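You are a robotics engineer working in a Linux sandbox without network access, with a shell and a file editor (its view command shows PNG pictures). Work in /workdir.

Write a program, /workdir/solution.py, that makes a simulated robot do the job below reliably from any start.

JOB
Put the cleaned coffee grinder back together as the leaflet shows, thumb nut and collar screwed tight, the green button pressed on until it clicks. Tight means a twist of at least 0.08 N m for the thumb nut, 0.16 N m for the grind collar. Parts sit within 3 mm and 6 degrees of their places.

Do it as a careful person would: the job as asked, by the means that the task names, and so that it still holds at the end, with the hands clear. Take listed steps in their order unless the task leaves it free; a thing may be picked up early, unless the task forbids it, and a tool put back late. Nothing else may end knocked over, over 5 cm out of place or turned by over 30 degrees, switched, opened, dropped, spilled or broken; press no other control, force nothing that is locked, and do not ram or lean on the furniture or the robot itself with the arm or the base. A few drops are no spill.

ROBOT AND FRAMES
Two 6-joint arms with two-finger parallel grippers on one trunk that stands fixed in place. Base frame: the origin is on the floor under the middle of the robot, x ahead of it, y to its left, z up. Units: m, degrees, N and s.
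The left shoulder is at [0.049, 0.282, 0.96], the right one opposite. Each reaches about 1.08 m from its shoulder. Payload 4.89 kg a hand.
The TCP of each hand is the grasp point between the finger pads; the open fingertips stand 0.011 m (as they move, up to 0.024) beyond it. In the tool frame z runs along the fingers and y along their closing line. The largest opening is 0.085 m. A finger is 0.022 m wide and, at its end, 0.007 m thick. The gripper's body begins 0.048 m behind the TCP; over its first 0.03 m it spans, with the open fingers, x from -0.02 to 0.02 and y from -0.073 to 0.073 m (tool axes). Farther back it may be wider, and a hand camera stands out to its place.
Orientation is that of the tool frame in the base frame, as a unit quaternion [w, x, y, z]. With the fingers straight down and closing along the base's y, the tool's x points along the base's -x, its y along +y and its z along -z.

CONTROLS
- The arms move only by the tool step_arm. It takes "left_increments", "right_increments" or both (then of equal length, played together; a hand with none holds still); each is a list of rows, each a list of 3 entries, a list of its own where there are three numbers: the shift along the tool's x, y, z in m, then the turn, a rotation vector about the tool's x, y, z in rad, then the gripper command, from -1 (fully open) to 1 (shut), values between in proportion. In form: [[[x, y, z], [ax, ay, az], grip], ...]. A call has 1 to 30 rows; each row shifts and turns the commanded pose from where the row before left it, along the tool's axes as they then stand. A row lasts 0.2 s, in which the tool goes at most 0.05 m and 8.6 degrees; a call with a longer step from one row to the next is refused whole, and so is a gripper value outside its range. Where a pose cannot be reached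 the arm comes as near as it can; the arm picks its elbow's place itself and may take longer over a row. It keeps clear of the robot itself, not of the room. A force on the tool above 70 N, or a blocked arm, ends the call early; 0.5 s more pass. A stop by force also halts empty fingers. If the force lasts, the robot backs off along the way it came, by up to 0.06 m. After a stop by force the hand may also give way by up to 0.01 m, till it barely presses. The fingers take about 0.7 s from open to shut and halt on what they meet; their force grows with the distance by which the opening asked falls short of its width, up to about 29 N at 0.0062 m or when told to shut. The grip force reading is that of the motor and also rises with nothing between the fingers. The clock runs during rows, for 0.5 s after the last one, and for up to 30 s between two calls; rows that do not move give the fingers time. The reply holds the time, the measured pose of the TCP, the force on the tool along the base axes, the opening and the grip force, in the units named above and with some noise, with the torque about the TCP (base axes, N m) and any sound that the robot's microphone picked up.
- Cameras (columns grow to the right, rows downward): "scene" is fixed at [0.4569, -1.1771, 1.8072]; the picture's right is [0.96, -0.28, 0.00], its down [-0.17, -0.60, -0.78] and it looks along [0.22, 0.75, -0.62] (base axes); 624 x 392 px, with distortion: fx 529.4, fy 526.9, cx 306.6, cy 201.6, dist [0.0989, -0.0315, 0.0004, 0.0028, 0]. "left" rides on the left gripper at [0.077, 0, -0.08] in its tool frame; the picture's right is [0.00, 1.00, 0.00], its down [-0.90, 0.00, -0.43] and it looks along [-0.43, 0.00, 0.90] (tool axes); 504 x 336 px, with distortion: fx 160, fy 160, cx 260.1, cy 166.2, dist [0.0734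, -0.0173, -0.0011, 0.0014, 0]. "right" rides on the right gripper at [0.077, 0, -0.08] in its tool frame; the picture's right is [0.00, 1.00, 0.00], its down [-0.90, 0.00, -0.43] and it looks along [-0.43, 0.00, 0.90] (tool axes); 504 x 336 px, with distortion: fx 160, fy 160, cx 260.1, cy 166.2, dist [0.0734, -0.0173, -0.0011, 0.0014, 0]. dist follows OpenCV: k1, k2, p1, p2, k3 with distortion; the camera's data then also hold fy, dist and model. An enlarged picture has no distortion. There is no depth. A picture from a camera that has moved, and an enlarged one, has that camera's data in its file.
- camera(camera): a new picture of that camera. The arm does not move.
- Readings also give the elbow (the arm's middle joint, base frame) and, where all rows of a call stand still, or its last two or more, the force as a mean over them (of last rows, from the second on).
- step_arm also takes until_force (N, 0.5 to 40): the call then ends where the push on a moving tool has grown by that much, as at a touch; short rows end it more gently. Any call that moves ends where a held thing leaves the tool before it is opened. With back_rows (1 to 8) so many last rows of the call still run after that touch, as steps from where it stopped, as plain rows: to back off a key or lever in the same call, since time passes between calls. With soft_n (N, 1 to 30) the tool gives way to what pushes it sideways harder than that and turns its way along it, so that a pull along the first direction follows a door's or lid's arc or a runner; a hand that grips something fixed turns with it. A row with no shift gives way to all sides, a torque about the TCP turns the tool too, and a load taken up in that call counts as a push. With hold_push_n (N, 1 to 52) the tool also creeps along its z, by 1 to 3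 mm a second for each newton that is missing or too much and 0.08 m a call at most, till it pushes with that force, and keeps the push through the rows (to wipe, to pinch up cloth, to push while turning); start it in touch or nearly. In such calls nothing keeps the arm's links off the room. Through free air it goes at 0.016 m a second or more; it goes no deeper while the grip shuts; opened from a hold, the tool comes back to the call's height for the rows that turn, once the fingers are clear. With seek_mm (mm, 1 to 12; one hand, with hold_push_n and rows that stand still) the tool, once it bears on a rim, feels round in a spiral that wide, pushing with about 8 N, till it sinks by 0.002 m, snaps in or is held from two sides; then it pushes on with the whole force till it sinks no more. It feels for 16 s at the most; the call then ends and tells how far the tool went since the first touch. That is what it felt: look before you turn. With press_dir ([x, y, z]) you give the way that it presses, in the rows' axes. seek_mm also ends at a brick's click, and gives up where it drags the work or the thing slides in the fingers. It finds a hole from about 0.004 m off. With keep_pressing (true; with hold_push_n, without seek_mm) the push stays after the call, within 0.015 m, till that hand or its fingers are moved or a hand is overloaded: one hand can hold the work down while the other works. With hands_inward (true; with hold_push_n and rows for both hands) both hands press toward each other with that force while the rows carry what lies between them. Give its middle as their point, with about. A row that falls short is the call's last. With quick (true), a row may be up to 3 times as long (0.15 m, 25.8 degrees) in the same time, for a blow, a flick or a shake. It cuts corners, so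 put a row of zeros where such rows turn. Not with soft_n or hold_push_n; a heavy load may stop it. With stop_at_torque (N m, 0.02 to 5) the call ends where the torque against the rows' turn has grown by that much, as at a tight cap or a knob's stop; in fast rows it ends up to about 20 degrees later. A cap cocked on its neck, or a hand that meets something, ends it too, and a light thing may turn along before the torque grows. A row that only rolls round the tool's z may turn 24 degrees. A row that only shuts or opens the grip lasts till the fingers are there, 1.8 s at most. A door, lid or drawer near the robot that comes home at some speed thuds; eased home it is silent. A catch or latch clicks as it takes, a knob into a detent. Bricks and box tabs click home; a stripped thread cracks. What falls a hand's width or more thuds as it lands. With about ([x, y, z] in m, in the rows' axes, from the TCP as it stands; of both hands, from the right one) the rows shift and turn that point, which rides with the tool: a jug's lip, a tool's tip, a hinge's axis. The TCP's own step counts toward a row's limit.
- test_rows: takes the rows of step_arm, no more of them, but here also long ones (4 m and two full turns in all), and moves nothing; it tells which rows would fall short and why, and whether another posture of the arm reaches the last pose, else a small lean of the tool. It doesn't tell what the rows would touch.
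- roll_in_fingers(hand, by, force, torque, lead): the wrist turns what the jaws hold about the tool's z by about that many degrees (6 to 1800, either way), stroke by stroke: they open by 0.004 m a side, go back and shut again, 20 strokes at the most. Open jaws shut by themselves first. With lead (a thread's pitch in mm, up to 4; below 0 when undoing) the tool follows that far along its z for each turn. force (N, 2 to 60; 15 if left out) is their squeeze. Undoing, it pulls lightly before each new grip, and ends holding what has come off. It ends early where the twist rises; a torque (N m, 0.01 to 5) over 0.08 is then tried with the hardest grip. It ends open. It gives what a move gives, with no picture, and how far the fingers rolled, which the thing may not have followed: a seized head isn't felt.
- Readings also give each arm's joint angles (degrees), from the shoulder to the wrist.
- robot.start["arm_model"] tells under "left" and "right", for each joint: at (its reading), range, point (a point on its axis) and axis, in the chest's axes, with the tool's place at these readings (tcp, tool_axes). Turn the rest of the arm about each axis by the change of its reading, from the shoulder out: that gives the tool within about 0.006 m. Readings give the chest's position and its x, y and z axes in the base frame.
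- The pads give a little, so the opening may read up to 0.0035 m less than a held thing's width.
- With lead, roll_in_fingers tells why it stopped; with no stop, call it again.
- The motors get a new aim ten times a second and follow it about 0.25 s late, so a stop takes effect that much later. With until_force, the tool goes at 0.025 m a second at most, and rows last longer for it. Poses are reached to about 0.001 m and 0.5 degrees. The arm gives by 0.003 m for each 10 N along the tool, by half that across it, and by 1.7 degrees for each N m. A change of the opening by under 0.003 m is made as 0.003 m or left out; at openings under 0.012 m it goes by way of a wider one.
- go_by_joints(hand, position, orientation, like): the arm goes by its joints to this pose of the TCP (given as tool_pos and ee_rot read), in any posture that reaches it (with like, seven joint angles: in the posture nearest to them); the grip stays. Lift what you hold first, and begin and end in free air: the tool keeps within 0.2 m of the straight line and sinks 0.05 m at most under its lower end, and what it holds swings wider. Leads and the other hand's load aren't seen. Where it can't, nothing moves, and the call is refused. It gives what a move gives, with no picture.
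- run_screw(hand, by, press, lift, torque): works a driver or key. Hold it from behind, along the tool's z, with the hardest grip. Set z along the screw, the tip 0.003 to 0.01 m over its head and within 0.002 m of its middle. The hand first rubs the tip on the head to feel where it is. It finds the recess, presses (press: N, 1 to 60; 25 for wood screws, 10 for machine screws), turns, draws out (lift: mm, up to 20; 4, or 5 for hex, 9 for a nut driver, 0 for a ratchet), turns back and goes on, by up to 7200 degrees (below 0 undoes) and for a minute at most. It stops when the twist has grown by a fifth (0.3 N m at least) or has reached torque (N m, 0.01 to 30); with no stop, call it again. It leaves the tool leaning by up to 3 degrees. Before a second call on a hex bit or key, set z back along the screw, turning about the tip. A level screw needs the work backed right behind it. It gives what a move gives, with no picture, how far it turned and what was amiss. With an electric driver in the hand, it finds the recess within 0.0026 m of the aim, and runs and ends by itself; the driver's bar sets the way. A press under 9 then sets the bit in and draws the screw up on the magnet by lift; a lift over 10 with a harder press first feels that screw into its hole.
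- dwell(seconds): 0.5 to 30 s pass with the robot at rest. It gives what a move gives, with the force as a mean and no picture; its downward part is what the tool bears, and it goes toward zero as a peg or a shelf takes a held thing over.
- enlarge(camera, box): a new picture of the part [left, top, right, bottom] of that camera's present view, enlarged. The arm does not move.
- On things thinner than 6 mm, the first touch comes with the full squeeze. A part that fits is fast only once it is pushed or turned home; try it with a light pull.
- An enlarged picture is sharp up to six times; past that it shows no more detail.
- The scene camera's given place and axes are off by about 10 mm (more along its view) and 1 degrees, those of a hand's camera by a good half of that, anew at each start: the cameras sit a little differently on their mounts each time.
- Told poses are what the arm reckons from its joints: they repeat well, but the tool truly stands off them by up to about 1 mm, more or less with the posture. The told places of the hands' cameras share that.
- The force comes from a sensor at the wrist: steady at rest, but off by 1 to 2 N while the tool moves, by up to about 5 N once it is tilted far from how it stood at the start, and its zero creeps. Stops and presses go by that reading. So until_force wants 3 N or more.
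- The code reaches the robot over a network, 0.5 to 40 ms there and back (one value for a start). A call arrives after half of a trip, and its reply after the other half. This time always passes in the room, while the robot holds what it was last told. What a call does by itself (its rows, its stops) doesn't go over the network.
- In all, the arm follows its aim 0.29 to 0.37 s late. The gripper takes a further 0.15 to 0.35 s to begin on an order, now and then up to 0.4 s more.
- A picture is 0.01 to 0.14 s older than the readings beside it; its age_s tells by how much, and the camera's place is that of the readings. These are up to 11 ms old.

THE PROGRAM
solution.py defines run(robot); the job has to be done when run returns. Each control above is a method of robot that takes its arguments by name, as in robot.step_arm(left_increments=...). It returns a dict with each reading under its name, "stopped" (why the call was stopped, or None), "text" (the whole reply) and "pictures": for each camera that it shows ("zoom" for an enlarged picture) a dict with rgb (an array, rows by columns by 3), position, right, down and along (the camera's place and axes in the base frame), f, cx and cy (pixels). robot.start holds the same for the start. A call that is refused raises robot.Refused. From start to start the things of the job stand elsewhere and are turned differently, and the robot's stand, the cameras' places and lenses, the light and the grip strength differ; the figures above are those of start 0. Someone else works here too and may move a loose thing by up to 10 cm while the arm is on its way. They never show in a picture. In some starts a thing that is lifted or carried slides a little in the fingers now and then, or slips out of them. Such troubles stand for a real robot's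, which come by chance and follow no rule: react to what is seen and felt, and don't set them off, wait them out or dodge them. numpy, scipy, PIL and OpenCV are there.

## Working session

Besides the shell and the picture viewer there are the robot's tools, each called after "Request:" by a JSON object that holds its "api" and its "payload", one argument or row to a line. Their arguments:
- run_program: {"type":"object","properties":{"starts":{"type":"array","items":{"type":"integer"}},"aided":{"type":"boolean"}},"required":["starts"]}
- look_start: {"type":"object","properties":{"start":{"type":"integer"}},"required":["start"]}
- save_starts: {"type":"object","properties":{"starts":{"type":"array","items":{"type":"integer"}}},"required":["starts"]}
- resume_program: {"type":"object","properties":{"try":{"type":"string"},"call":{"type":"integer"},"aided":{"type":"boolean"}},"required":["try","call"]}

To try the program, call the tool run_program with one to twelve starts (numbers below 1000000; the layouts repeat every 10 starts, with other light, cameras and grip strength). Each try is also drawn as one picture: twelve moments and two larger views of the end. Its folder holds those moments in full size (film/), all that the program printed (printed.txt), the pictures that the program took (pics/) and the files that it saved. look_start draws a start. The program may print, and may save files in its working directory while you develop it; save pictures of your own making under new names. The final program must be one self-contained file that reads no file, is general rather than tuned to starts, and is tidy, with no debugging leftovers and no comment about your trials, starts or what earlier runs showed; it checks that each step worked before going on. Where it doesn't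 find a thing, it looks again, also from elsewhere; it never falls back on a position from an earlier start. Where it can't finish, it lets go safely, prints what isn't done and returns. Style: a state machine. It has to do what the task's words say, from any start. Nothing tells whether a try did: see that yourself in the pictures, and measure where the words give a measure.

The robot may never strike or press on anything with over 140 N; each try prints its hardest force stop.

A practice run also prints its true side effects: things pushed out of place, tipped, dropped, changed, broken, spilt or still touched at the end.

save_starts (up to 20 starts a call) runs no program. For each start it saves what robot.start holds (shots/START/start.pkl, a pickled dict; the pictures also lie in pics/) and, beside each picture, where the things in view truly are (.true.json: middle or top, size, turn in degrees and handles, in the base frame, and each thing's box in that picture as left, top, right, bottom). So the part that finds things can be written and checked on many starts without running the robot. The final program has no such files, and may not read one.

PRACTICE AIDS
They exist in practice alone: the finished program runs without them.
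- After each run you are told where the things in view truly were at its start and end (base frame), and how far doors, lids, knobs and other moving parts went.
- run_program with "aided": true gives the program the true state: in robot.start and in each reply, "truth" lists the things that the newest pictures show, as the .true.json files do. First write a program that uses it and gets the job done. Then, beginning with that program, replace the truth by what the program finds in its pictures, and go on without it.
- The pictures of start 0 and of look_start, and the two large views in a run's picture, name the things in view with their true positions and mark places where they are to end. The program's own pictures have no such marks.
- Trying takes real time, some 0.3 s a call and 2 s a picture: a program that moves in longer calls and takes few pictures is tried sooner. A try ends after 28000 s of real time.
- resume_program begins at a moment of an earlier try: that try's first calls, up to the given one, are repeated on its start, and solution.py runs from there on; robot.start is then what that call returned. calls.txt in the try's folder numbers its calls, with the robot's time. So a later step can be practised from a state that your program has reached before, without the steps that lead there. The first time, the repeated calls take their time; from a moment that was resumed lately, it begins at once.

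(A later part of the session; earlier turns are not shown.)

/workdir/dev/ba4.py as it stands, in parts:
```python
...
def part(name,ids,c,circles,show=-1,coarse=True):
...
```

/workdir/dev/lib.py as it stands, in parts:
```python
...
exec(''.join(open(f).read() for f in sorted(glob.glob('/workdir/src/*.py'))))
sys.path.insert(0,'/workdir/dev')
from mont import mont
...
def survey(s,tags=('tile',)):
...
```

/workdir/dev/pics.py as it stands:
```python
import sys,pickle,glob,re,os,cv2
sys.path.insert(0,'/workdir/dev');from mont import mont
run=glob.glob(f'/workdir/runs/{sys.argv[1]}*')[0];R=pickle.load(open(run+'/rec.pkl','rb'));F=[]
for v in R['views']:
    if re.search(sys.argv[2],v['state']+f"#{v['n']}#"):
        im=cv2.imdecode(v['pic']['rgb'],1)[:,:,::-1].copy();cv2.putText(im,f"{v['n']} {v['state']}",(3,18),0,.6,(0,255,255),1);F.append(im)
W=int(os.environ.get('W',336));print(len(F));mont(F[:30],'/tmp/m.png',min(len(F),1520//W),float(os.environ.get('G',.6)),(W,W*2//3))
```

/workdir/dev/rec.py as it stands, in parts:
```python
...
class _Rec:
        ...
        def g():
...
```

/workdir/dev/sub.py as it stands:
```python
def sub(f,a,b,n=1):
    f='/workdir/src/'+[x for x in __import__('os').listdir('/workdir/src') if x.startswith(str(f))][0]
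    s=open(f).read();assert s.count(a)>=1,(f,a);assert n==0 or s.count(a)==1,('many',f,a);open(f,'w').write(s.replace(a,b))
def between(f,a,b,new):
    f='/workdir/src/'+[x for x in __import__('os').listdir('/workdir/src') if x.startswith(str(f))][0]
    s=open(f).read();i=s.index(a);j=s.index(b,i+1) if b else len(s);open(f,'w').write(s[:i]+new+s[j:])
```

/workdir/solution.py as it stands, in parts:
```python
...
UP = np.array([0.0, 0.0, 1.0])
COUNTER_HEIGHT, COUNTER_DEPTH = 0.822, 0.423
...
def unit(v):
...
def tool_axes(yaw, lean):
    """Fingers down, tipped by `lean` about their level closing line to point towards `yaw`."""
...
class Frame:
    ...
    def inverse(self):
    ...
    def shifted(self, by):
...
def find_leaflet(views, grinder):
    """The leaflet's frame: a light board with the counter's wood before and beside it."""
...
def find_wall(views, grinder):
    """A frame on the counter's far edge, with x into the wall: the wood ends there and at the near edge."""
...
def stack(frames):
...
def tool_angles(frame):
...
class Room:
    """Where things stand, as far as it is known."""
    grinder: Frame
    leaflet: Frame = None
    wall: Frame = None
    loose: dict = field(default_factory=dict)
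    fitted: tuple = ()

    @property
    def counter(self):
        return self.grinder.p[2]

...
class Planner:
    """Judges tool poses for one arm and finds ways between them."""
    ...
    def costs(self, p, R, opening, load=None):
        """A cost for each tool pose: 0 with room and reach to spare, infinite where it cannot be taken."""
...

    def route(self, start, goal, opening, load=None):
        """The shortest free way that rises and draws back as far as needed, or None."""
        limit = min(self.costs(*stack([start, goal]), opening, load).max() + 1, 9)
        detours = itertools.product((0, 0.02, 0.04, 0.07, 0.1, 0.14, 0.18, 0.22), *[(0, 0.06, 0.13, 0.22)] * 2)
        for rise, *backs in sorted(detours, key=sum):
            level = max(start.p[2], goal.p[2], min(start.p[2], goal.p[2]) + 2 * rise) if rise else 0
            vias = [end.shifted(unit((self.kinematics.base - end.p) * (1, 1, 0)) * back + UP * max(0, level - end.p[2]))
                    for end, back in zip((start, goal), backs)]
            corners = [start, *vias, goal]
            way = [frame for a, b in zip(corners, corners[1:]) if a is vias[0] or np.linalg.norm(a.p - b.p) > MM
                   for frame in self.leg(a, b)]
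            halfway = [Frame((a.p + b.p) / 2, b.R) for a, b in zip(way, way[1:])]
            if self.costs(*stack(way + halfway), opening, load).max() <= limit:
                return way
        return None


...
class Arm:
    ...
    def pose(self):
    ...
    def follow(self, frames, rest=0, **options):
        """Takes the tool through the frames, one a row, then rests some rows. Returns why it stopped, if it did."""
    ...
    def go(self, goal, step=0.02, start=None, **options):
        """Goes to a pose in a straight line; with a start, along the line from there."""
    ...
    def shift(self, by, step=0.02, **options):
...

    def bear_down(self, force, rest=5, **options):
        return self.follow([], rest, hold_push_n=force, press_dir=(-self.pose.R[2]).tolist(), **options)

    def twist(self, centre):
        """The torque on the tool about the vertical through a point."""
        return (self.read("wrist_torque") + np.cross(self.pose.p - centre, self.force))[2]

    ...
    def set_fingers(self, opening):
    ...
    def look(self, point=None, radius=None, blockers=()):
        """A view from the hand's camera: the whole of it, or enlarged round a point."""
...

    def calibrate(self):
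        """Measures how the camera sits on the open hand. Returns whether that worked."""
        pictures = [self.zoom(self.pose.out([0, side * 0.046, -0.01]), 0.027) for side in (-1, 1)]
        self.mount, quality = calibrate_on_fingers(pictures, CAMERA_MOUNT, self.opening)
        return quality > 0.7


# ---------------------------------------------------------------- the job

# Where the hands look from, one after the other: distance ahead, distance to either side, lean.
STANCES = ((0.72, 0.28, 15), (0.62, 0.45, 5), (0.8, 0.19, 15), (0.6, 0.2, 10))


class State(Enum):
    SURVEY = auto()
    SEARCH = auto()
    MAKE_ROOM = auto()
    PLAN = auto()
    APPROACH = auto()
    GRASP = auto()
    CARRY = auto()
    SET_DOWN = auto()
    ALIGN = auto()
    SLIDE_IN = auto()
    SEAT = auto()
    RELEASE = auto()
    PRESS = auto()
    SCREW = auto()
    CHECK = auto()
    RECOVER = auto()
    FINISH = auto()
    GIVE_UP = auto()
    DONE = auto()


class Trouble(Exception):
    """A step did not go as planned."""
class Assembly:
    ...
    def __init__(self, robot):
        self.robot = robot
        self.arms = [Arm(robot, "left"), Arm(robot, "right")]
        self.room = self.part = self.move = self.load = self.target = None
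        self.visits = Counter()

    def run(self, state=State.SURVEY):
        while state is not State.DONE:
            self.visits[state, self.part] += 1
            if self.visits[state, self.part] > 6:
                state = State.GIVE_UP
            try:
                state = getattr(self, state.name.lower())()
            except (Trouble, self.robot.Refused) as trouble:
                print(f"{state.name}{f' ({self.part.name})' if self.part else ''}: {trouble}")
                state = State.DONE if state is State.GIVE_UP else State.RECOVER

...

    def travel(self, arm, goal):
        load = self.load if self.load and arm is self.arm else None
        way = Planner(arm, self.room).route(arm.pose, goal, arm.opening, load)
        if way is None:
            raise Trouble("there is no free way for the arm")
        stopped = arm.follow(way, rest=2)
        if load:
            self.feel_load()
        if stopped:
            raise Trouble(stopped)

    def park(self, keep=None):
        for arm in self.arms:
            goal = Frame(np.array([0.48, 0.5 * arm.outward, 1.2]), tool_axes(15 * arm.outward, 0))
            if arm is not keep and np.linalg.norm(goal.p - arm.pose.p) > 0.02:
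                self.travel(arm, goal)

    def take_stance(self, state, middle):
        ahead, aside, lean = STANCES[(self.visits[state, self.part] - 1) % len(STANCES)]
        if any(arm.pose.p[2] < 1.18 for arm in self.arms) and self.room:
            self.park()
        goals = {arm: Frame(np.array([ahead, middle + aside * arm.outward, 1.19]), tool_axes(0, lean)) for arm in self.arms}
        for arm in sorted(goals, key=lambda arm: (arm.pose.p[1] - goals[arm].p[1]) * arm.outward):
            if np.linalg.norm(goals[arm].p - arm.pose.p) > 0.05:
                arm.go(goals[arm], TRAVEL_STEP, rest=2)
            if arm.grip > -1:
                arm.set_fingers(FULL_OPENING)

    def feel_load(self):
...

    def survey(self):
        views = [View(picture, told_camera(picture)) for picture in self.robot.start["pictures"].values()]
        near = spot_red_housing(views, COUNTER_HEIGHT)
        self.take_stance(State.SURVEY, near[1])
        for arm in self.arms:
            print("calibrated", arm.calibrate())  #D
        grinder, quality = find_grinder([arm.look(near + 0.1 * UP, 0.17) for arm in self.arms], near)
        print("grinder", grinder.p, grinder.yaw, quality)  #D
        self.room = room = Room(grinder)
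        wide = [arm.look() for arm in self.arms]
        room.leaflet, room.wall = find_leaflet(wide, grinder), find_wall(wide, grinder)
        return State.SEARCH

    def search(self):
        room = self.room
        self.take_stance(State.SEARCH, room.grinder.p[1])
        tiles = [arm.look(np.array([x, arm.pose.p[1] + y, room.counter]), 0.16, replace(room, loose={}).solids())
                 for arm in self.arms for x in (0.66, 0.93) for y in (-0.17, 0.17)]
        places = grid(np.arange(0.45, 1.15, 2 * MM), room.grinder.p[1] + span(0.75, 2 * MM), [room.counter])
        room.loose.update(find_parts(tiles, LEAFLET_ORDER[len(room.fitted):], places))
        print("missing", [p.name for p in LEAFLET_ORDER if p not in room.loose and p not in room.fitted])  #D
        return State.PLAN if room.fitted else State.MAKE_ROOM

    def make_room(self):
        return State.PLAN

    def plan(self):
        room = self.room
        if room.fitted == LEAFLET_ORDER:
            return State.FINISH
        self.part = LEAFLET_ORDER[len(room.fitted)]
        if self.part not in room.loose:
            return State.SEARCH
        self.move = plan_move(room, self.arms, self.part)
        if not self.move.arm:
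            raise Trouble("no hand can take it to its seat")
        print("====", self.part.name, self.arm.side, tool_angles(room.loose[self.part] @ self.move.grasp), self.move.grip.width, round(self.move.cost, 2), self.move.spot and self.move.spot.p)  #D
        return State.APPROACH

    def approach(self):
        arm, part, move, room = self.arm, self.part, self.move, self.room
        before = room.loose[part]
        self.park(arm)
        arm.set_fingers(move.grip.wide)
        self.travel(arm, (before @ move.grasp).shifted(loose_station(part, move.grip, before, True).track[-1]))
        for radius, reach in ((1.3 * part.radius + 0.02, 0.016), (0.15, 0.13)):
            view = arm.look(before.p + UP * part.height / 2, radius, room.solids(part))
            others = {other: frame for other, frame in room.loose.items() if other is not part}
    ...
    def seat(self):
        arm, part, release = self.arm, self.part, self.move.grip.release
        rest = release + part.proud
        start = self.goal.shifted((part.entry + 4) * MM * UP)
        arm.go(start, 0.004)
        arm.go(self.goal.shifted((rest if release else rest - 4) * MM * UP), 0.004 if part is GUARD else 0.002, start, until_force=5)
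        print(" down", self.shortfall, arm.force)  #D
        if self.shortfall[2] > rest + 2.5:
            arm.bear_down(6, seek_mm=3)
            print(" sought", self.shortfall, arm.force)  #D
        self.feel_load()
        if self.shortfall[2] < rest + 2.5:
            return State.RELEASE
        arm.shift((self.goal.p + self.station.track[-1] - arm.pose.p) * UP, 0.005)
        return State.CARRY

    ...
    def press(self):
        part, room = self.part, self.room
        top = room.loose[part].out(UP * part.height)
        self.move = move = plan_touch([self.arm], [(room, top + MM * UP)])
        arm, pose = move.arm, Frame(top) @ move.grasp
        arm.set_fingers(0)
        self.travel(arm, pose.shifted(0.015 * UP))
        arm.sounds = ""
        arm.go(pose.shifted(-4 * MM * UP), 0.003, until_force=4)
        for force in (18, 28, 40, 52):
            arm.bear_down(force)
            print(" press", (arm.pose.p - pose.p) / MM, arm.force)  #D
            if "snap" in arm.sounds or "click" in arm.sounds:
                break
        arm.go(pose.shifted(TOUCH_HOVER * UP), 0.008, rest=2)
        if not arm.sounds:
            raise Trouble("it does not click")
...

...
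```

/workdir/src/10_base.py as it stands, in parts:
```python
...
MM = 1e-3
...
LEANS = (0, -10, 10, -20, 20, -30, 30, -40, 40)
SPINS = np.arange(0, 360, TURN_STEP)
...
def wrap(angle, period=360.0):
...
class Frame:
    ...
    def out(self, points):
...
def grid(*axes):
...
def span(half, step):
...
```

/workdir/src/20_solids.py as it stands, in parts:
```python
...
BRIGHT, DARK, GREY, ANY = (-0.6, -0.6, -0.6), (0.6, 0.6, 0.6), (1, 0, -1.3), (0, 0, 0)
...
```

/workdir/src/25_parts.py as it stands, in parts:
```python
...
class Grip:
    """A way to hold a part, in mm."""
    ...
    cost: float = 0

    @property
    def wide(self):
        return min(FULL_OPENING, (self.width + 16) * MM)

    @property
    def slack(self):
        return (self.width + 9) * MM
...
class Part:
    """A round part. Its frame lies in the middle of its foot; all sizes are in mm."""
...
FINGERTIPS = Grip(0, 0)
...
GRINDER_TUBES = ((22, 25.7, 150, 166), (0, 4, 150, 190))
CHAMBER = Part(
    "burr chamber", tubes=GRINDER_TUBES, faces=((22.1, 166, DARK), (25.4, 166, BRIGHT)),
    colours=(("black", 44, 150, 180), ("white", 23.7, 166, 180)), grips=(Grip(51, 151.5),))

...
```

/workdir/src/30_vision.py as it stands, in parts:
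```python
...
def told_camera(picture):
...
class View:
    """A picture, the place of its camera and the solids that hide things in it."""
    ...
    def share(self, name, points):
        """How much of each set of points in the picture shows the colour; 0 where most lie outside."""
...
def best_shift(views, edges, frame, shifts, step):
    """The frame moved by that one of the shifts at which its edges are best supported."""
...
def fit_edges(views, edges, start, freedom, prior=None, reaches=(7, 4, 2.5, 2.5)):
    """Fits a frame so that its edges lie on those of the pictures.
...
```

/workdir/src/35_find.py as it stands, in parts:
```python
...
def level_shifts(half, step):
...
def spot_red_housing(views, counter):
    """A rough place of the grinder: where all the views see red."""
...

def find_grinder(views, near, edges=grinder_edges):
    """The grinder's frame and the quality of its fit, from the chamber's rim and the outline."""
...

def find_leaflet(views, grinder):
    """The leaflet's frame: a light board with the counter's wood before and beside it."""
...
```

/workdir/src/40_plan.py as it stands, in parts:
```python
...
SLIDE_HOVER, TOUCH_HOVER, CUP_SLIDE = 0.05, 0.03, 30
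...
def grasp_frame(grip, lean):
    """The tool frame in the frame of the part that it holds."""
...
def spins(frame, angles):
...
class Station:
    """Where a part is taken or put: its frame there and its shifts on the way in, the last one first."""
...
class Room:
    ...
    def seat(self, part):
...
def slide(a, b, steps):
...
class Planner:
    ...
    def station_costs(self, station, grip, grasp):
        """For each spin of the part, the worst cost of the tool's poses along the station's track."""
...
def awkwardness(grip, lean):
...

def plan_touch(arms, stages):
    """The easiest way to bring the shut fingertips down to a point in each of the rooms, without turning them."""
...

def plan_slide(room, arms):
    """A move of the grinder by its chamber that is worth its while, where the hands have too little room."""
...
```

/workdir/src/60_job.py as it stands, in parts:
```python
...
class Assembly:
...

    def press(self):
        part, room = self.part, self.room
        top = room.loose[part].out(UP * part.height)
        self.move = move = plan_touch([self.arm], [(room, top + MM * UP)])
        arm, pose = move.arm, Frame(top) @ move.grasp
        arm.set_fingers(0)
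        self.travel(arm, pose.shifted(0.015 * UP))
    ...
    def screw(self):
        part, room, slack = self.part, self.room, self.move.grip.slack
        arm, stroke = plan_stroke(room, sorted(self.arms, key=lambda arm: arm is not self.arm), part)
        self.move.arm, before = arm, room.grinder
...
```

View /tmp/m.png

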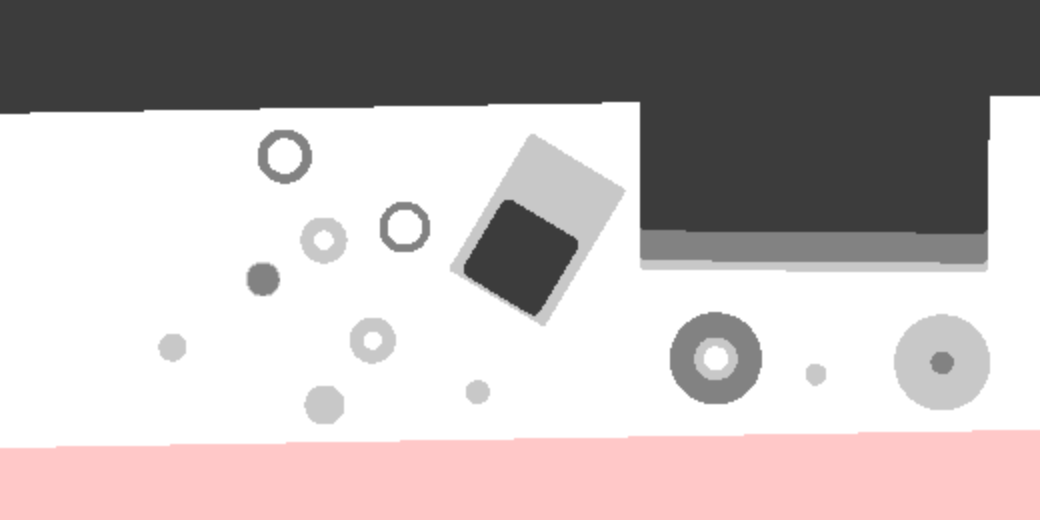

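```bash
cd /workdir/dev && cat > /tmp/e.py <<'EOF'
import sys;sys.path.insert(0,'/workdir/dev')
from sub import *
between(35,'def find_grinder','def find_leaflet','''def find_grinder(views, near, edges):
    """The grinder's frame near a rough place, or None."""
    plate = grid(np.linspace(70, 130, 5), span(60, 20), [14]) * MM

    def ranked(starts, half, step):
        found = [best_shift(views, edges, start, level_shifts(half, step), step) for start in starts]
        found = [(score - max(view.share("wood", frame.out(plate)) for view in views), frame) for frame, score in found]
        return sorted(found, key=lambda candidate: -candidate[0])

    rough = ranked(spins(Frame(near), np.arange(0, 360, 5)), 0.05, 5 * MM)
    fine = ranked([start for _, frame in rough[:4] for start in spins(frame, span(4, 1))], 6 * MM, 2 * MM)
    print("grinder scores", [round(c[0], 2) for c in rough[:4]], round(fine[0][0], 2), (fine[0][1].p - near) / MM)  #D
    return fit_edges(views, edges, fine[0][1], (5, 5, 5, 0, 0, 3))[0] if rough[0][0] > 0.3 else None


''')
sub(25,'''CHAMBER = Part(
    "burr chamber", tubes=GRINDER_TUBES, faces=((22.1, 166, DARK), (25.4, 166, BRIGHT)),
    colours=(("black", 44, 150, 180), ("white", 23.7, 166, 180)), grips=(Grip(51, 151.5),))''','''CHAMBER = Part("burr chamber", tubes=GRINDER_TUBES, grips=(Grip(51, 151.5),))''')
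EOF
python3 /tmp/e.py; cat > /tmp/t.py <<'EOF'
import sys;sys.path.insert(0,'/workdir/dev')
from lib import *
for s in range(10):
    V,tr,S=survey(s,('full',));B=survey(s,('body',))[0]
    st=[View(p,told_camera(p)) for p in S['pictures'].values()]
    sc=[View(S['pictures']['scene'],told_camera(S['pictures']['scene']))]
    a,b,c=[spot_red_housing(v,.822) for v in (st,V,V+sc)]
    t=time.time();g=find_grinder(B,c,grinder_edges)
    print(s,*[(x-tr['body'].p)[:2]/MM for x in (a,b,c)],(g.p-tr['body'].p)/MM,round(wrap(g.yaw-tr['body'].yaw),1),round(time.time()-t,1))
EOF
python3 /tmp/t.py
```

```text
grinder scores [np.float64(0.56), np.float64(0.38), np.float64(0.33), np.float64(0.31)] 0.65 [22. 28.  0.]
0 [-12.49 -38.26] [-22.49   1.74] [-22.49 -28.26] [ 0.33  0.44 -0.38] -0.0 4.5
grinder scores [np.float64(0.55), np.float64(0.53), np.float64(0.32), np.float64(0.31)] 0.62 [30. 10.  0.]
1 [-28.98  -9.6 ] [-28.98   0.4 ] [-28.98  -9.6 ] [0.2  0.38 0.77] -0.4 4.3
grinder scores [np.float64(0.46), np.float64(0.32), np.float64(0.29), np.float64(0.2)] 0.54 [  8. -12.   0.]
2 [-19.85  21.49] [-29.85   1.49] [-9.85 11.49] [-1.1  -0.44 -0.22] 0.0 4.4
grinder scores [np.float64(0.55), np.float64(0.48), np.float64(0.3), np.float64(0.3)] 0.65 [15. 22.  0.]
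3 [-25.61 -21.43] [-15.61   8.57] [-15.61 -21.43] [-0.45  0.33  0.3 ] 0.5 4.2
grinder scores [np.float64(0.5), np.float64(0.49), np.float64(0.28), np.float64(0.27)] 0.64 [33. 17.  0.]
4 [-12.61 -18.57] [-12.61  -8.57] [-32.61 -18.57] [-0.19 -1.6   0.62] 0.1 4.4
grinder scores [np.float64(0.5), np.float64(0.5), np.float64(0.41), np.float64(0.41)] 0.6 [15.  3.  0.]
5 [-15.39 -12.57] [-15.39   7.43] [-15.39  -2.57] [ 0.69  0.63 -0.59] 0.4 3.9
grinder scores [np.float64(0.46), np.float64(0.45), np.float64(0.3), np.float64(0.29)] 0.68 [33.  2.  0.]
6 [-33.54  -2.27] [-23.54   7.73] [-33.54  -2.27] [-0.42 -0.68  0.31] -0.0 4.3
grinder scores [np.float64(0.47), np.float64(0.31), np.float64(0.25), np.float64(0.19)] 0.51 [25.  3.  0.]
7 [-27.51   9.74] [-27.51  -0.26] [-27.51  -0.26] [-1.01  1.71  0.2 ] 0.7 4.2
grinder scores [np.float64(0.68), np.float64(0.58), np.float64(0.56), np.float64(0.5)] 0.68 [20. 10.  0.]
8 [-49.22 -19.82] [-19.22  10.18] [-19.22  -9.82] [ 0.36  0.63 -0.07] 0.0 3.7
grinder scores [np.float64(0.59), np.float64(0.55), np.float64(0.46), np.float64(0.43)] 0.63 [20. 12.  0.]
9 [-19.71 -10.6 ] [-19.71 -10.6 ] [-19.71 -10.6 ] [ 0.4   0.23 -0.06] -0.2 3.8
```

```bash
cd /workdir/dev && cat > /tmp/e.py <<'EOF'
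import sys;sys.path.insert(0,'/workdir/dev')
from sub import *
sub(40,'''    def route(self, start, goal, opening, load=None):''','''    def way_out(self, start, opening, load):
        """The nearest pose over or behind the start that counts as free."""
        back = unit((self.kinematics.base - start.p) * (1, 1, 0))
        steps = sorted(itertools.product(np.arange(0, 0.09, 0.005), (0, 0.005, 0.015, 0.03)), key=lambda s: s[0] + 3 * s[1])
        poses = [start.shifted(rise * UP + draw * back) for rise, draw in steps]
        return poses[np.isfinite(self.costs(*stack(poses), opening, load)).argmax()]

    def route(self, start, goal, opening, load=None):''')
between(60,'    def travel(self','    def park(','''    def travel(self, arm, goal):
        load = self.load if self.load and arm is self.arm else None
        planner = Planner(arm, self.room)
        start = planner.way_out(arm.pose, arm.opening, load)
        if np.linalg.norm(start.p - arm.pose.p) > MM:
            print(" way out", (start.p - arm.pose.p) / MM)  #D
            arm.go(start, 0.005, until_force=8)
        way = planner.route(start, goal, arm.opening, load)
        if way is None:
            raise Trouble("there is no free way for the arm")
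        stopped = arm.follow(way, rest=2)
        if load:
            self.feel_load()
        if stopped:
            raise Trouble(stopped)

''')
between(60,'    def survey(self','    def search(','''    def calibrate(self):
        views = [View(picture, told_camera(picture)) for picture in self.robot.start["pictures"].values()]
        near = spot_red_housing(views, COUNTER_HEIGHT)
        self.middle = 0 if near is None else near[1]
        self.take_stance(State.CALIBRATE)
        return State.SURVEY if all([arm.calibrate() for arm in self.arms]) else State.CALIBRATE

    def survey(self):
        room = self.room
        self.take_stance(State.SURVEY)
        wide = [arm.look() for arm in self.arms]
        near = spot_red_housing(wide, COUNTER_HEIGHT)
        if near is None:
            return State.SURVEY
        grinder = find_grinder([arm.look(near + 0.1 * UP, 0.18) for arm in self.arms], near, room.edges)
        if not grinder:
            return State.SURVEY
        print("grinder", grinder.p / MM, grinder.yaw)  #D
        room.grinder, self.middle = grinder, grinder.p[1]
        room.leaflet, room.wall = room.leaflet or find_leaflet(wide, grinder), room.wall or find_wall(wide, grinder)
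        del self.visits[State.SURVEY, self.part], self.visits[State.SEARCH, self.part]
        return State.SEARCH

''')
sub(60,'''    def take_stance(self, state, middle):
        ahead, aside, lean = STANCES[(self.visits[state, self.part] - 1) % len(STANCES)]
        if any(arm.pose.p[2] < 1.18 for arm in self.arms) and self.room:
            self.park()
        goals = {arm: Frame(np.array([ahead, middle + aside * arm.outward, 1.19]), tool_axes(0, lean)) for arm in self.arms}
''','''    def take_stance(self, state):
        ahead, aside, lean = STANCES[(self.visits[state, self.part] - 1) % len(STANCES)]
        if any(arm.pose.p[2] < 1.18 for arm in self.arms) and self.room.grinder:
            self.park()
        goals = {arm: Frame(np.array([ahead, self.middle + aside * arm.outward, 1.19]), tool_axes(0, lean))
                 for arm in self.arms}
''')
sub(60,'self.take_stance(State.SEARCH, room.grinder.p[1])','self.take_stance(State.SEARCH)')
sub(60,'''    SURVEY = auto()''','''    CALIBRATE = auto()
    SURVEY = auto()''')
sub(60,'state=State.SURVEY','state=State.CALIBRATE')
sub(60,'''        self.room = self.part = self.move = self.load = self.target = None
''','''        self.room, self.middle = Room(), 0.0
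        self.part = self.move = self.load = self.target = None
''')
sub(40,'''    grinder: Frame
    leaflet''','''    grinder: Frame = None
    leaflet''')
between(60,'    def make_room(self','    def plan(','''    def make_room(self):
        room = self.room
        move = plan_slide(room, self.arms)
        if not move.arm or self.visits[State.MAKE_ROOM, self.part] > 3:
            return State.PLAN
        arm, hold = move.arm, room.grinder @ move.grasp
        print(" slide", arm.side, (move.spot.p - room.grinder.p) / MM, move.spot.yaw - room.grinder.yaw, move.cost)  #D
        self.park(arm)
        arm.set_fingers(move.grip.wide)
        self.travel(arm, hold.shifted(SLIDE_HOVER * UP))
        if not arm.go(hold, 0.005, until_force=6):
            arm.set_fingers(0)
            arm.bear_on(UP, 11)
            way = [frame @ move.grasp for frame in slide(room.grinder, move.spot, 28)]
            arm.bear_on(UP, 11, [frame @ hold.inverse() @ arm.pose for frame in way], rest=2)
            print(" dragged", (arm.pose.p - way[-1].p) / MM, arm.force, self.robot.truth.get("grinder body"))  #D
            arm.bear_on(-UP, 3, rest=12, soft_n=1)
            print(" settled", (arm.pose.p - way[-1].p) / MM, tool_angles(arm.pose), arm.force, self.robot.truth.get("grinder body"))  #D
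            arm.set_fingers(move.grip.wide)
            room.grinder = move.spot
        arm.shift(SLIDE_HOVER * UP, 0.008)
        return State.SURVEY

''')
between(50,'    def bear_down','    def twist','''    def bear_on(self, way, force, frames=(), rest=5, **options):
        """Follows the frames while the tool presses the given way."""
        return self.follow(frames, rest, hold_push_n=force, press_dir=(way @ self.pose.R).tolist(), **options)

''')
sub(60,'arm.bear_down(6, seek_mm=3)','arm.bear_on(-UP, 6, seek_mm=3)')
sub(60,'arm.bear_down(force)','arm.bear_on(-UP, force)')
EOF
python3 /tmp/e.py; cd ..; cat > dev/build.sh <<'EOF'
#!/bin/sh
# build.sh [extra files...]: solution.py = src/*.py + extras; with no extras the #D lines are stripped (final build)
cd /workdir
if [ $# -eq 0 ]; then cat src/*.py | grep -v '#D$' > solution.py; else cat src/*.py "$@" > solution.py; fi
python3 -m py_compile solution.py && wc -l solution.py
EOF
dev/build.sh dev/rec.py
```

```text
1674 solution.py
```

Request:
{"api": "run_program", "payload": {
  "starts": [19,10,11],
  "aided": true
}}

```text
start 19: the program ran to its end; ended at 120 s after 60 calls; force stops 0; side effects: none; picture: runs/015_start19/film.png
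truly, at the start (base frame, m): grinder body middle [0.864, 0.03, 0.917], turned 59.0 degrees; paddle wheel middle [0.645, 0.296, 0.828], turned -55.0 degrees; cone burr middle [0.717, 0.486, 0.831], turned -46.0 degrees; ring burr middle [0.726, 0.236, 0.835], turned 75.0 degrees; gasket middle [0.851, 0.297, 0.827], turned 149.0 degrees; bean hopper middle [0.703, -0.193, 0.864], turned 165.0 degrees; finger guard middle [0.802, 0.373, 0.849], turned 90.0 degrees; hopper lid middle [0.698, -0.476, 0.836], turned -121.0 degrees; grounds cup middle [0.867, 0.196, 0.857], turned 35.0 degrees; thumb nut middle [0.683, -0.318, 0.829], turned -105.0 degrees; grind collar middle [0.956, 0.346, 0.847], turned 174.0 degrees; start button middle [0.661, 0.105, 0.829], turned 74.0 degrees
truly, at the end (base frame, m): grinder body middle [0.813, 0.053, 0.917], turned 35.0 degrees; paddle wheel middle [0.645, 0.296, 0.828], turned -55.0 degrees; cone burr middle [0.717, 0.486, 0.831], turned -46.0 degrees; ring burr middle [0.726, 0.236, 0.835], turned 75.0 degrees; gasket middle [0.851, 0.297, 0.827], turned 149.0 degrees; bean hopper middle [0.703, -0.193, 0.864], turned 165.0 degrees; finger guard middle [0.802, 0.373, 0.849], turned 90.0 degrees; hopper lid middle [0.698, -0.476, 0.836], turned -121.0 degrees; grounds cup middle [0.867, 0.196, 0.857], turned 35.0 degrees; thumb nut middle [0.683, -0.318, 0.829], turned -105.0 degrees; grind collar middle [0.956, 0.346, 0.847], turned 174.0 degrees; start button middle [0.902, 0.016, 0.845], turned 73.0 degrees; top plan drawer middle [0.719, 0.045, 0.693], slid to 0.0 (shut 0.0, open 0.306); leaflet middle [0.913, -0.313, 0.955], turned -90.0 degrees; third plan drawer middle [0.719, 0.045, 0.513], slid to 0.0 (shut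 0.0, open 0.306)
truly, parts that move: top plan drawer slides from 0 (shut) to 306 (open) mm: 0 at the start, 0 to 0 on the way, 0 at the end; third plan drawer slides from 0 (shut) to 306 (open) mm: 0 at the start, 0 to 0 on the way, 0 at the end; top workshop drawer slides from 0 (shut) to 306 (open) mm: 0 at the start, 0 to 0 on the way, 0 at the end; top guest drawer slides from 0 (shut) to 306 (open) mm: 0 at the start, 0 to 0 on the way, 0 at the end
EXC press:green button AttributeError("'NoneType' object has no attribute 'p'")
last press:green button calls 60 time 120.4 cpu 50

start 10: the program ran to its end; ended at 52 s after 34 calls; force stops 0; side effects: none; picture: runs/015_start10/film.png
truly, at the start (base frame, m): grinder body middle [0.762, -0.008, 0.917], turned 81.0 degrees; paddle wheel middle [0.906, 0.119, 0.828], turned 94.0 degrees; cone burr middle [0.662, 0.183, 0.831], turned -159.0 degrees; ring burr middle [0.879, 0.443, 0.835], turned 49.0 degrees; gasket middle [0.847, 0.344, 0.827], turned -137.0 degrees; bean hopper middle [0.751, -0.294, 0.864], turned 88.0 degrees; finger guard middle [0.908, 0.214, 0.849], turned 73.0 degrees; hopper lid middle [0.81, -0.542, 0.836], turned -64.0 degrees; grounds cup middle [0.968, 0.05, 0.857], turned -6.0 degrees; thumb nut middle [0.837, -0.399, 0.829], turned 148.0 degrees; grind collar middle [0.7, 0.387, 0.847], turned -159.0 degrees; start button middle [0.758, 0.159, 0.829], turned 58.0 degrees
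truly, at the end (base frame, m): grinder body middle [0.762, -0.008, 0.917], turned 81.0 degrees; paddle wheel middle [0.906, 0.119, 0.828], turned 94.0 degrees; cone burr middle [0.662, 0.183, 0.831], turned -159.0 degrees; ring burr middle [0.879, 0.443, 0.835], turned 49.0 degrees; gasket middle [0.847, 0.344, 0.827], turned -137.0 degrees; bean hopper middle [0.751, -0.294, 0.864], turned 88.0 degrees; finger guard middle [0.908, 0.214, 0.849], turned 73.0 degrees; hopper lid middle [0.81, -0.542, 0.836], turned -64.0 degrees; grounds cup middle [0.968, 0.05, 0.857], turned -6.0 degrees; thumb nut middle [0.837, -0.399, 0.829], turned 148.0 degrees; grind collar middle [0.7, 0.387, 0.847], turned -159.0 degrees; start button middle [0.851, 0.03, 0.845], turned 57.0 degrees; top plan drawer middle [0.742, -0.011, 0.693], slid to 0.0 (shut 0.0, open 0.306); third plan drawer middle [0.742, -0.011, 0.513], slid to 0.0 (shut 0.0, open 0.306); leaflet middle [0.974, -0.353, 0.955], turned -83.0 degrees
truly, parts that move: top plan drawer slides from 0 (shut) to 306 (open) mm: 0 at the start, 0 to 0 on the way, 0 at the end; top workshop drawer slides from 0 (shut) to 306 (open) mm: 0 at the start, 0 to 0 on the way, 0 at the end; third plan drawer slides from 0 (shut) to 306 (open) mm: 0 at the start, 0 to 0 on the way, 0 at the end; third workshop drawer slides from 0 (shut) to 306 (open) mm: 0 at the start, 0 to 0 on the way, 0 at the end
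EXC press:green button AttributeError("'NoneType' object has no attribute 'p'")
last press:green button calls 34 time 51.5 cpu 23

start 11: the program ran to its end; ended at 54 s after 34 calls; force stops 0; side effects: none; picture: runs/015_start11/film.png
truly, at the start (base frame, m): grinder body middle [0.789, -0.059, 0.917], turned -92.0 degrees; paddle wheel middle [0.82, 0.122, 0.828], turned -105.0 degrees; cone burr middle [0.684, 0.214, 0.831], turned 55.0 degrees; ring burr middle [0.744, 0.42, 0.835], turned 85.0 degrees; gasket middle [0.901, 0.197, 0.827], turned -33.0 degrees; bean hopper middle [0.731, -0.256, 0.864], turned 176.0 degrees; finger guard middle [0.996, 0.195, 0.849], turned 63.0 degrees; hopper lid middle [0.705, -0.476, 0.836], turned 166.0 degrees; grounds cup middle [0.964, 0.103, 0.857], turned -73.0 degrees; thumb nut middle [0.765, -0.368, 0.829], turned 34.0 degrees; grind collar middle [0.77, 0.286, 0.847], turned -44.0 degrees; start button middle [0.863, 0.32, 0.829], turned -4.0 degrees
truly, at the end (base frame, m): grinder body middle [0.789, -0.059, 0.917], turned -92.0 degrees; paddle wheel middle [0.82, 0.122, 0.828], turned -105.0 degrees; cone burr middle [0.684, 0.214, 0.831], turned 55.0 degrees; ring burr middle [0.744, 0.42, 0.835], turned 85.0 degrees; gasket middle [0.901, 0.197, 0.827], turned -33.0 degrees; bean hopper middle [0.731, -0.256, 0.864], turned 176.0 degrees; finger guard middle [0.996, 0.195, 0.849], turned 63.0 degrees; hopper lid middle [0.705, -0.476, 0.836], turned 166.0 degrees; grounds cup middle [0.964, 0.103, 0.857], turned -73.0 degrees; thumb nut middle [0.765, -0.368, 0.829], turned 34.0 degrees; grind collar middle [0.77, 0.286, 0.847], turned -44.0 degrees; start button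 middle [0.706, -0.107, 0.845], turned -7.0 degrees; top plan drawer middle [0.743, -0.017, 0.693], slid to 0.0 (shut 0.0, open 0.306); leaflet middle [0.9, -0.412, 0.955], turned -94.0 degrees; top guest drawer middle [0.725, -0.436, 0.693], slid to 0.0 (shut 0.0, open 0.306); third plan drawer middle [0.743, -0.017, 0.513], slid to 0.0 (shut 0.0, open 0.306)
truly, parts that move: top workshop drawer slides from 0 (shut) to 306 (open) mm: 0 at the start, 0 to 0 on the way, 0 at the end; third workshop drawer slides from 0 (shut) to 306 (open) mm: 0 at the start, 0 to 0 on the way, 0 at the end; top plan drawer slides from 0 (shut) to 306 (open) mm: 0 at the start, 0 to 0 on the way, 0 at the end; top guest drawer slides from 0 (shut) to 306 (open) mm: 0 at the start, 0 to 0 on the way, 0 at the end; third plan drawer slides from 0 (shut) to 306 (open) mm: 0 at the start, 0 to 0 on the way, 0 at the end
EXC press:green button AttributeError("'NoneType' object has no attribute 'p'")
last press:green button calls 34 time 54.0 cpu 23
```

```bash
cd /workdir; cat runs/015_start19/log.txt | cut -c1-330 | grep -v '^  File\|^    [a-z^~]'
```

```text
[0] calibrate [6] survey grinder scores [np.float64(0.58), np.float64(0.52), np.float64(0.46), np.float64(0.4)] 0.58 [18. 20.  0.]
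grinder [829.39  50.34 822.03] -31.30285187348018
[10] search missing []
[18] make_room  slide right [-44.36  55.14   0.  ] -22.0 9.024424316566236
 dragged [ 1.87 -3.37 12.85] [ 1.36 -9.11 -9.07] {'name': 'grinder body', 'centre': [0.811, 0.063, 0.927], 'size': [0.14, 0.2, 0.19], 'yaw': 35.0, 'tilt': 6, 'foot_top_z': [0.821, 1.034]}
 settled [  3.17 -16.47   5.35] [ 35.8  -19.24  -1.51] [ 2.74 -7.2   0.88] {'name': 'grinder body', 'centre': [0.812, 0.054, 0.919], 'size': [0.14, 0.2, 0.19], 'yaw': 35.0, 'tilt': 1, 'foot_top_z': [0.822, 1.016]}
[28] survey grinder scores [np.float64(0.65), np.float64(0.56), np.float64(0.47), np.float64(0.34)] 0.63 [ 20. -25.   0.]
grinder [789.67  85.59 822.36] -54.755353675995636
[36] search missing []
[44] make_room [44] plan ==== green button right [-112.5   30.     0. ] 22 1.99 None
[44] approach  seen [-0.64 -0.53  0.  ] 0.96 0.0
[48] grasp  width 0.0216 [ 1.13  0.08 -0.46] [-0.06 -0.18 -0.04]
[51] carry [52] align  grinder [-0.49  0.51 -0.87] -0.08 0.72
 in hand [ 0.25 -0.33  0.21] 1.9 0.76
[56] seat    [58] stop: row 8 (right hand): touch
 down [ 0.22 -0.36  2.34] [0.9 0.4 0.3]
[58] release [60] press Traceback (most recent call last):
          ~~~~~~~^^
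                          ~~~~~~~~~~~^~~~~~~~~~~~
                          ^^^^^^^
AttributeError: 'NoneType' object has no attribute 'p'
```

```bash
cd /workdir/dev && cat > /tmp/e.py <<'EOF'
import sys;sys.path.insert(0,'/workdir/dev')
from sub import *
between(40,'def plan_touch','def plan_slide','''def plan_press(room, arms, part):
    """An arm, rather the first, and its tool frame with the shut fingertips on top of the part."""
    best, station = (np.inf, None, None), Station(room.seat(part).shifted(part.height * UP), np.outer([0, TOUCH_HOVER], UP))
    for lean, arm in itertools.product(LEANS, arms):
        grasp = grasp_frame(FINGERTIPS, lean)
        cost = Planner(arm, room, part).station_costs(station, FINGERTIPS, grasp)
        cost += awkwardness(FINGERTIPS, lean) + 0.5 * arms.index(arm)
        if cost.min() < best[0]:
            best = cost.min(), arm, spins(station.frame, SPINS)[cost.argmin()] @ grasp
    return best[1:]


''')
between(60,'    def press(self','        arm.set_fingers(0)','''    def press(self):
        arm, pose = plan_press(self.room, self.arms_by_choice, self.part)
        print(" press with", arm.side, tool_angles(pose))  #D
        self.move.arm = arm
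        self.park(arm)
''')
sub(60,'sorted(self.arms, key=lambda arm: arm is not self.arm), part)','self.arms_by_choice, part)')
sub(60,'''    @property
    def station(self):''','''    @property
    def arms_by_choice(self):
        return sorted(self.arms, key=lambda arm: arm is not self.arm)

    @property
    def station(self):''')
EOF
python3 /tmp/e.py; cd ..; python3 dev/resume.py 015_start19 press button
```

```text
1679 solution.py
try 015_start19 call 60
```

Request:
{"api": "resume_program", "payload": {
  "try": "015_start19",
  "call": 60,
  "aided": true
}}

```text
start 19: the program ran to its end; ended at 727 s after 278 calls; force stops 0; side effects: grinder collar is still touched; picture: runs/016_start19/film.png
truly, at the start (base frame, m): grinder body middle [0.864, 0.03, 0.917], turned 59.0 degrees; paddle wheel middle [0.645, 0.296, 0.828], turned -55.0 degrees; cone burr middle [0.717, 0.486, 0.831], turned -46.0 degrees; ring burr middle [0.726, 0.236, 0.835], turned 75.0 degrees; gasket middle [0.851, 0.297, 0.827], turned 149.0 degrees; bean hopper middle [0.703, -0.193, 0.864], turned 165.0 degrees; finger guard middle [0.802, 0.373, 0.849], turned 90.0 degrees; hopper lid middle [0.698, -0.476, 0.836], turned -121.0 degrees; grounds cup middle [0.867, 0.196, 0.857], turned 35.0 degrees; thumb nut middle [0.683, -0.318, 0.829], turned -105.0 degrees; grind collar middle [0.956, 0.346, 0.847], turned 174.0 degrees; start button middle [0.661, 0.105, 0.829], turned 74.0 degrees
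truly, at the end (base frame, m): grinder body middle [0.813, 0.053, 0.917], turned 35.0 degrees; paddle wheel middle [0.79, 0.085, 0.978], turned -63.0 degrees; cone burr middle [0.79, 0.085, 0.993], turned -49.0 degrees; ring burr middle [0.79, 0.086, 0.993], turned 37.0 degrees; gasket middle [0.809, 0.093, 0.998], turned 128.0 degrees; bean hopper middle [0.703, -0.193, 0.864], turned 165.0 degrees; finger guard middle [0.802, 0.373, 0.849], turned 90.0 degrees; hopper lid middle [0.698, -0.476, 0.836], turned -121.0 degrees; grounds cup middle [0.839, 0.015, 0.871], turned 32.0 degrees; thumb nut middle [0.79, 0.085, 1.009], turned -107.0 degrees; grind collar middle [0.819, 0.114, 1.073], turned 172.0 degrees; start button middle [0.902, 0.017, 0.844], turned 73.0 degrees; top plan drawer middle [0.719, 0.045, 0.693], slid to 0.0 (shut 0.0, open 0.306)
truly, parts that move: top plan drawer slides from 0 (shut) to 306 (open) mm: 0 at the start, 0 to 0 on the way, 0 at the end; third plan drawer slides from 0 (shut) to 306 (open) mm: 0 at the start, 0 to 0 on the way, 0 at the end; top workshop drawer slides from 0 (shut) to 306 (open) mm: 0 at the start, 0 to 0 on the way, 0 at the end; top guest drawer slides from 0 (shut) to 306 (open) mm: 0 at the start, 0 to 0 on the way, 0 at the end; third workshop drawer slides from 0 (shut) to 306 (open) mm: 0 at the start, 0 to 0 on the way, 0 at the end; third guest drawer slides from 0 (shut) to 306 (open) mm: 0 at the start, 0 to 0 on the way, 0 at the end
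last give_up:grind collar calls 338 time 726.6 cpu 14
```

```bash
cd /workdir; cat runs/016_start19/log.txt | cut -c1-200 | grep -v '^ turned' ; W=380 python3 dev/pics.py 016 'gasket|collar'
```

```text
[60] press  press with right [-114.84   30.      0.  ]
   [63] stop: row 7 (right hand): touch
 press [-0.37  0.37  1.28] [-0.94 -0.38 14.11]
   [65] >> heard: snap
 press [-0.97  0.07 -0.12] [-3.54 -1.24 25.22]
[66] check  sits [0. 0. 0.] 0.0 0.0
    truth xy [120.54  52.26] z [14. 29.] tilt 0 yaw 38 body [0.813, 0.053] 35.0
[67] plan ==== grounds cup left [0. 0. 0.] 55 5.64 [ 0.68 -0.03  0.82]
[67] approach  seen [0.38 0.75 0.  ] 0.83 0.0
[71] grasp  width 0.0557 [-0.19 -0.16  0.56] [ 0.12 -0.37 -0.38]
[74] carry [75] set_down  in hand [ 0.26 -0.29 -0.61] 0.0 0.66
   [78] stop: row 9 (left hand): touch
[80] plan ==== grounds cup right [-75.  20.  -0.] 55 1.63 None
[80] approach  seen [-0.06  0.14  0.  ] 0.81 0.0
[84] grasp  width 0.0552 [ 0.51  0.31 -0.47] [-0.33  0.03  0.71]
[87] carry [88] align  grinder [0.89 0.05 0.27] -0.36 0.82
 in hand [-0.43  0.25  0.94] 0.0 0.75
[92] slide_in  low [29.81  0.25  2.18]
   [94] stop: row 24 (right hand): touch
 in [-2.53 -1.14  1.46]
   [96] stop: row 5 (right hand): touch
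 down [ 0.5  -0.47  0.56]
[96] release [98] check  sits [-2.28  0.73  2.02] 2.0 0.79
    truth xy [86.04 -0.5 ] z [14. 84.] tilt 0 yaw -3 body [0.813, 0.053] 35.0
[99] plan ==== paddle wheel left [0. 0. 0.] 41.5 0.02 None
[99] approach  seen [ 0.18 -0.19  0.  ] 0.79 0.0
[103] grasp  width 0.0376 [-1.26  0.03  4.72] [-0.08 -0.1   3.13]
[107] plan ==== paddle wheel left [0. 0. 0.] 41.5 0.02 None
[107] approach  seen [-0.43 -0.09  0.  ] 0.82 0.0
[110] grasp  width 0.0396 [-0.87 -0.47  3.87] [ 0.24 -0.3   2.53]
[113] carry [114] align  grinder [ 0.07 -1.16 -0.2 ] 0.02 0.89
 in hand [ 0.97  0.83 -0.32] 3.9 0.86
[118] seat  down [ 0.46  0.6  17.75] [-0.4 -0.3 -0.3]
[120] release [122] check  sits [-0.3  -0.61  1.57] 0.5 0.91
    truth xy [ 0.59 -0.49] z [150. 162.] tilt 0 yaw -97 body [0.813, 0.053] 35.0
[123] plan ==== cone burr left [0. 0. 0.] 26.5 0.02 None
[123] approach  seen [72.54  3.37  0.  ] 0.91 0.0
[127] plan ==== cone burr left [0. 0. 0.] 26.5 0.02 None
[127] approach  seen [23.6  1.6  0. ] 0.93 0.0
[130] plan ==== cone burr left [0. 0. 0.] 26.5 0.02 None
[130] approach  seen [-0.    0.18  0.  ] 0.96 0.0
[133] grasp  width 0.0264 [-0.57  0.    0.01] [ 0.63  0.4  -0.27]
[136] carry [137] align  grinder [ 0.06 -0.03 -0.3 ] 0.18 0.84
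 in hand [-0.03  0.22 -0.28] 0.0 0.98
[141] seat  down [-0.61 -0.01  3.32] [-0.8  0.  -0.4]
[143] release [145] check  sits [-0.37 -0.26  0.74] 0.5 0.94
    truth xy [ 0.59 -0.49] z [162. 180.] tilt 0 yaw -83 body [0.813, 0.053] 35.0
[146] plan ==== thumb nut right [-127.5   20.     0. ] 19 0.47 None
[146] approach  seen [-0.73 -0.72  0.  ] 0.86 0.0
[150] grasp  width 0.0187 [1.15 0.42 0.01] [-0.03 -0.39  1.04]
[153] carry [154] align  grinder [-0.73  0.08  0.13] 0.19 0.8
 in hand [0.39 0.09 0.29] 0.0 0.66
[158] seat    [160] stop: row 6 (right hand): touch
 down [-0.46  0.34  7.16] [1.1 0.3 0.3]
[160] release [162] screw  stroke left 25 [5.2 0.  0. ]
 grinder [ 0.55 -0.23  0.29] -0.1 0.85
   [215] stop: row 18 (left hand): the torque grew by the amount asked
0.13 0.1 0.1 0.1 0.14 0.13 0.14 0.13 0.14 0.13 0.24 0.23 0.25 [245] check  sits [-0.44  0.04  0.81] 0.1 0.89
    truth xy [ 0.59 -0.49] z [180. 194.] tilt 0 yaw -142 body [0.813, 0.053] 35.0
[246] plan ==== ring burr left [0. 0. 0.] 42.5 0.11 None
[246] approach  seen [-0.01 -0.04  0.  ] 0.98 -11.7
[249] plan ==== ring burr left [-11.66   0.     0.  ] 42.5 0.09 None
[249] approach  seen [0.36 0.11 0.  ] 0.99 -2.4
[252] grasp  width 0.0429 [-0.2  -0.28  0.28] [-0.02 -0.83  0.37]
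[255] carry [256] align  grinder [-0.09  0.31 -0.13] -0.07 0.87
 in hand [ 0.28 -0.9  -0.61] 0.0 0.95
[260] seat    [262] stop: row 23 (left hand): touch
 down [0.54 0.41 0.1 ] [-0.4  0.   0.4]
[262] release [264] check  sits [0.58 0.33 0.13] 0.1 0.78
    truth xy [ 0.59 -0.49] z [158. 184.] tilt 0 yaw -1 body [0.813, 0.053] 35.0
[265] plan ==== gasket left [-52.5   0.    0. ] 46 0.02 None
[265] approach  seen [0.5  0.57 0.  ] 0.96 0.0
[268] grasp  width 0.0464 [-0.34  0.02  0.99] [0.2  0.04 0.69]
[271] carry [272] align  grinder [ 0.49 -0.3   0.21] 0.55 0.69
 in hand [-1.21  0.04  1.68] 8.3 0.31
[276] seat    [278] stop: row 4 (left hand): touch
 down [ 0.37 -0.38 16.85] [-0.1  0.1  0.2]
   [279] >> the left tool went since the first touch: [0.0006, -0.0023, -0.0014]
 sought [ 3.07 -2.04 10.83] [-1.46 -0.54  6.11]
[280] carry [281] align  grinder [-0.38  0.43 -0.32] -0.59 0.5
 in hand [ 1.03 -0.67 -0.99] 1.6 0.39
[285] seat    [287] stop: row 7 (left hand): touch
 down [ 0.44 -0.2  12.77] [-0.6 -0.2  1.6]
   [288] >> the left tool went since the first touch: [0.0001, 0.0037, 0.0002]
 sought [-2.35  1.73 12.54] [-1.64 -2.92  6.32]
[289] carry [290] align  grinder [ 0.16 -0.33  0.05] 0.2 0.52
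 in hand [-0.3   0.42  1.34] 2.2 0.37
[294] seat    [296] stop: row 7 (left hand): touch
 down [ 0.91 -0.34 13.13] [0.  0.  2.1]
   [297] >> the left tool went since the first touch: [-0.001, 0.0033, 0.0003]
 sought [-2.51  0.36 13.32] [-0.75 -1.9   6.25]
[298] carry [299] align  grinder [0.   0.26 0.02] -0.14 0.5
 in hand [0.33 1.12 1.75] 0.0 0.38
[303] seat    [305] stop: row 6 (left hand): touch
 down [-0.54 -0.43 13.97] [-0.4 -0.1  0.7]
   [306] >> the left tool went since the first touch: [-0.0039, -0.002, 0.0]
 sought [-0.52 -4.64 10.19] [ 1.52 -0.09  6.29]
[307] carry [308] align  grinder [ 0.21  0.04 -0.57] -0.2 0.46
 in hand [ 0.98 -0.25 -0.42] 2.7 0.33
[312] seat    [314] stop: row 6 (left hand): touch
 down [ 0.13 -0.72 14.36] [-0.5 -0.1  1.8]
   [315] >> the left tool went since the first touch: [0.0003, 0.004, 0.0002]
 sought [-3.04  1.84 14.25] [-1.12 -2.31  6.24]
[316] carry [317] align  grinder [-0.31 -0.14  0.72] 0.35 0.5
 in hand [-0.22 -0.27 -0.68] 2.2 0.33
[321] seat    [323] stop: row 9 (left hand): touch
 down [ 0.31 -0.14  8.5 ] [ 0.3 -0.2  2.1]
   [324] stop: row 5 (left hand): it sank and bears again, or is held from two sides
   [324] >> the left tool went since the first touch: [0.0037, 0.0029, -0.0065]
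 sought [-0.21  4.98  1.62] [0.84 0.35 6.23]
[324] release [326] check  sits [-1.12  0.07 -0.6 ] 5.0 0.42
    truth xy [ 4.94 19.67] z [142. 210.] tilt 66 yaw 93 body [0.813, 0.053] 35.0
[327] plan ==== grind collar left [  0. -10.   0.] 60 0.27 None
[327] approach  seen [-0.27  1.79  0.  ] 0.87 0.0
[330] grasp  width 0.0596 [0.53 0.35 1.12] [-0.44 -0.24  0.19]
[333] carry [334] align  grinder [-0.21  1.39 -1.15] 0.42 0.42
ALIGN (grind collar): the grinder is not where it was
[336] recover [338] give_up GIVE UP
25
```

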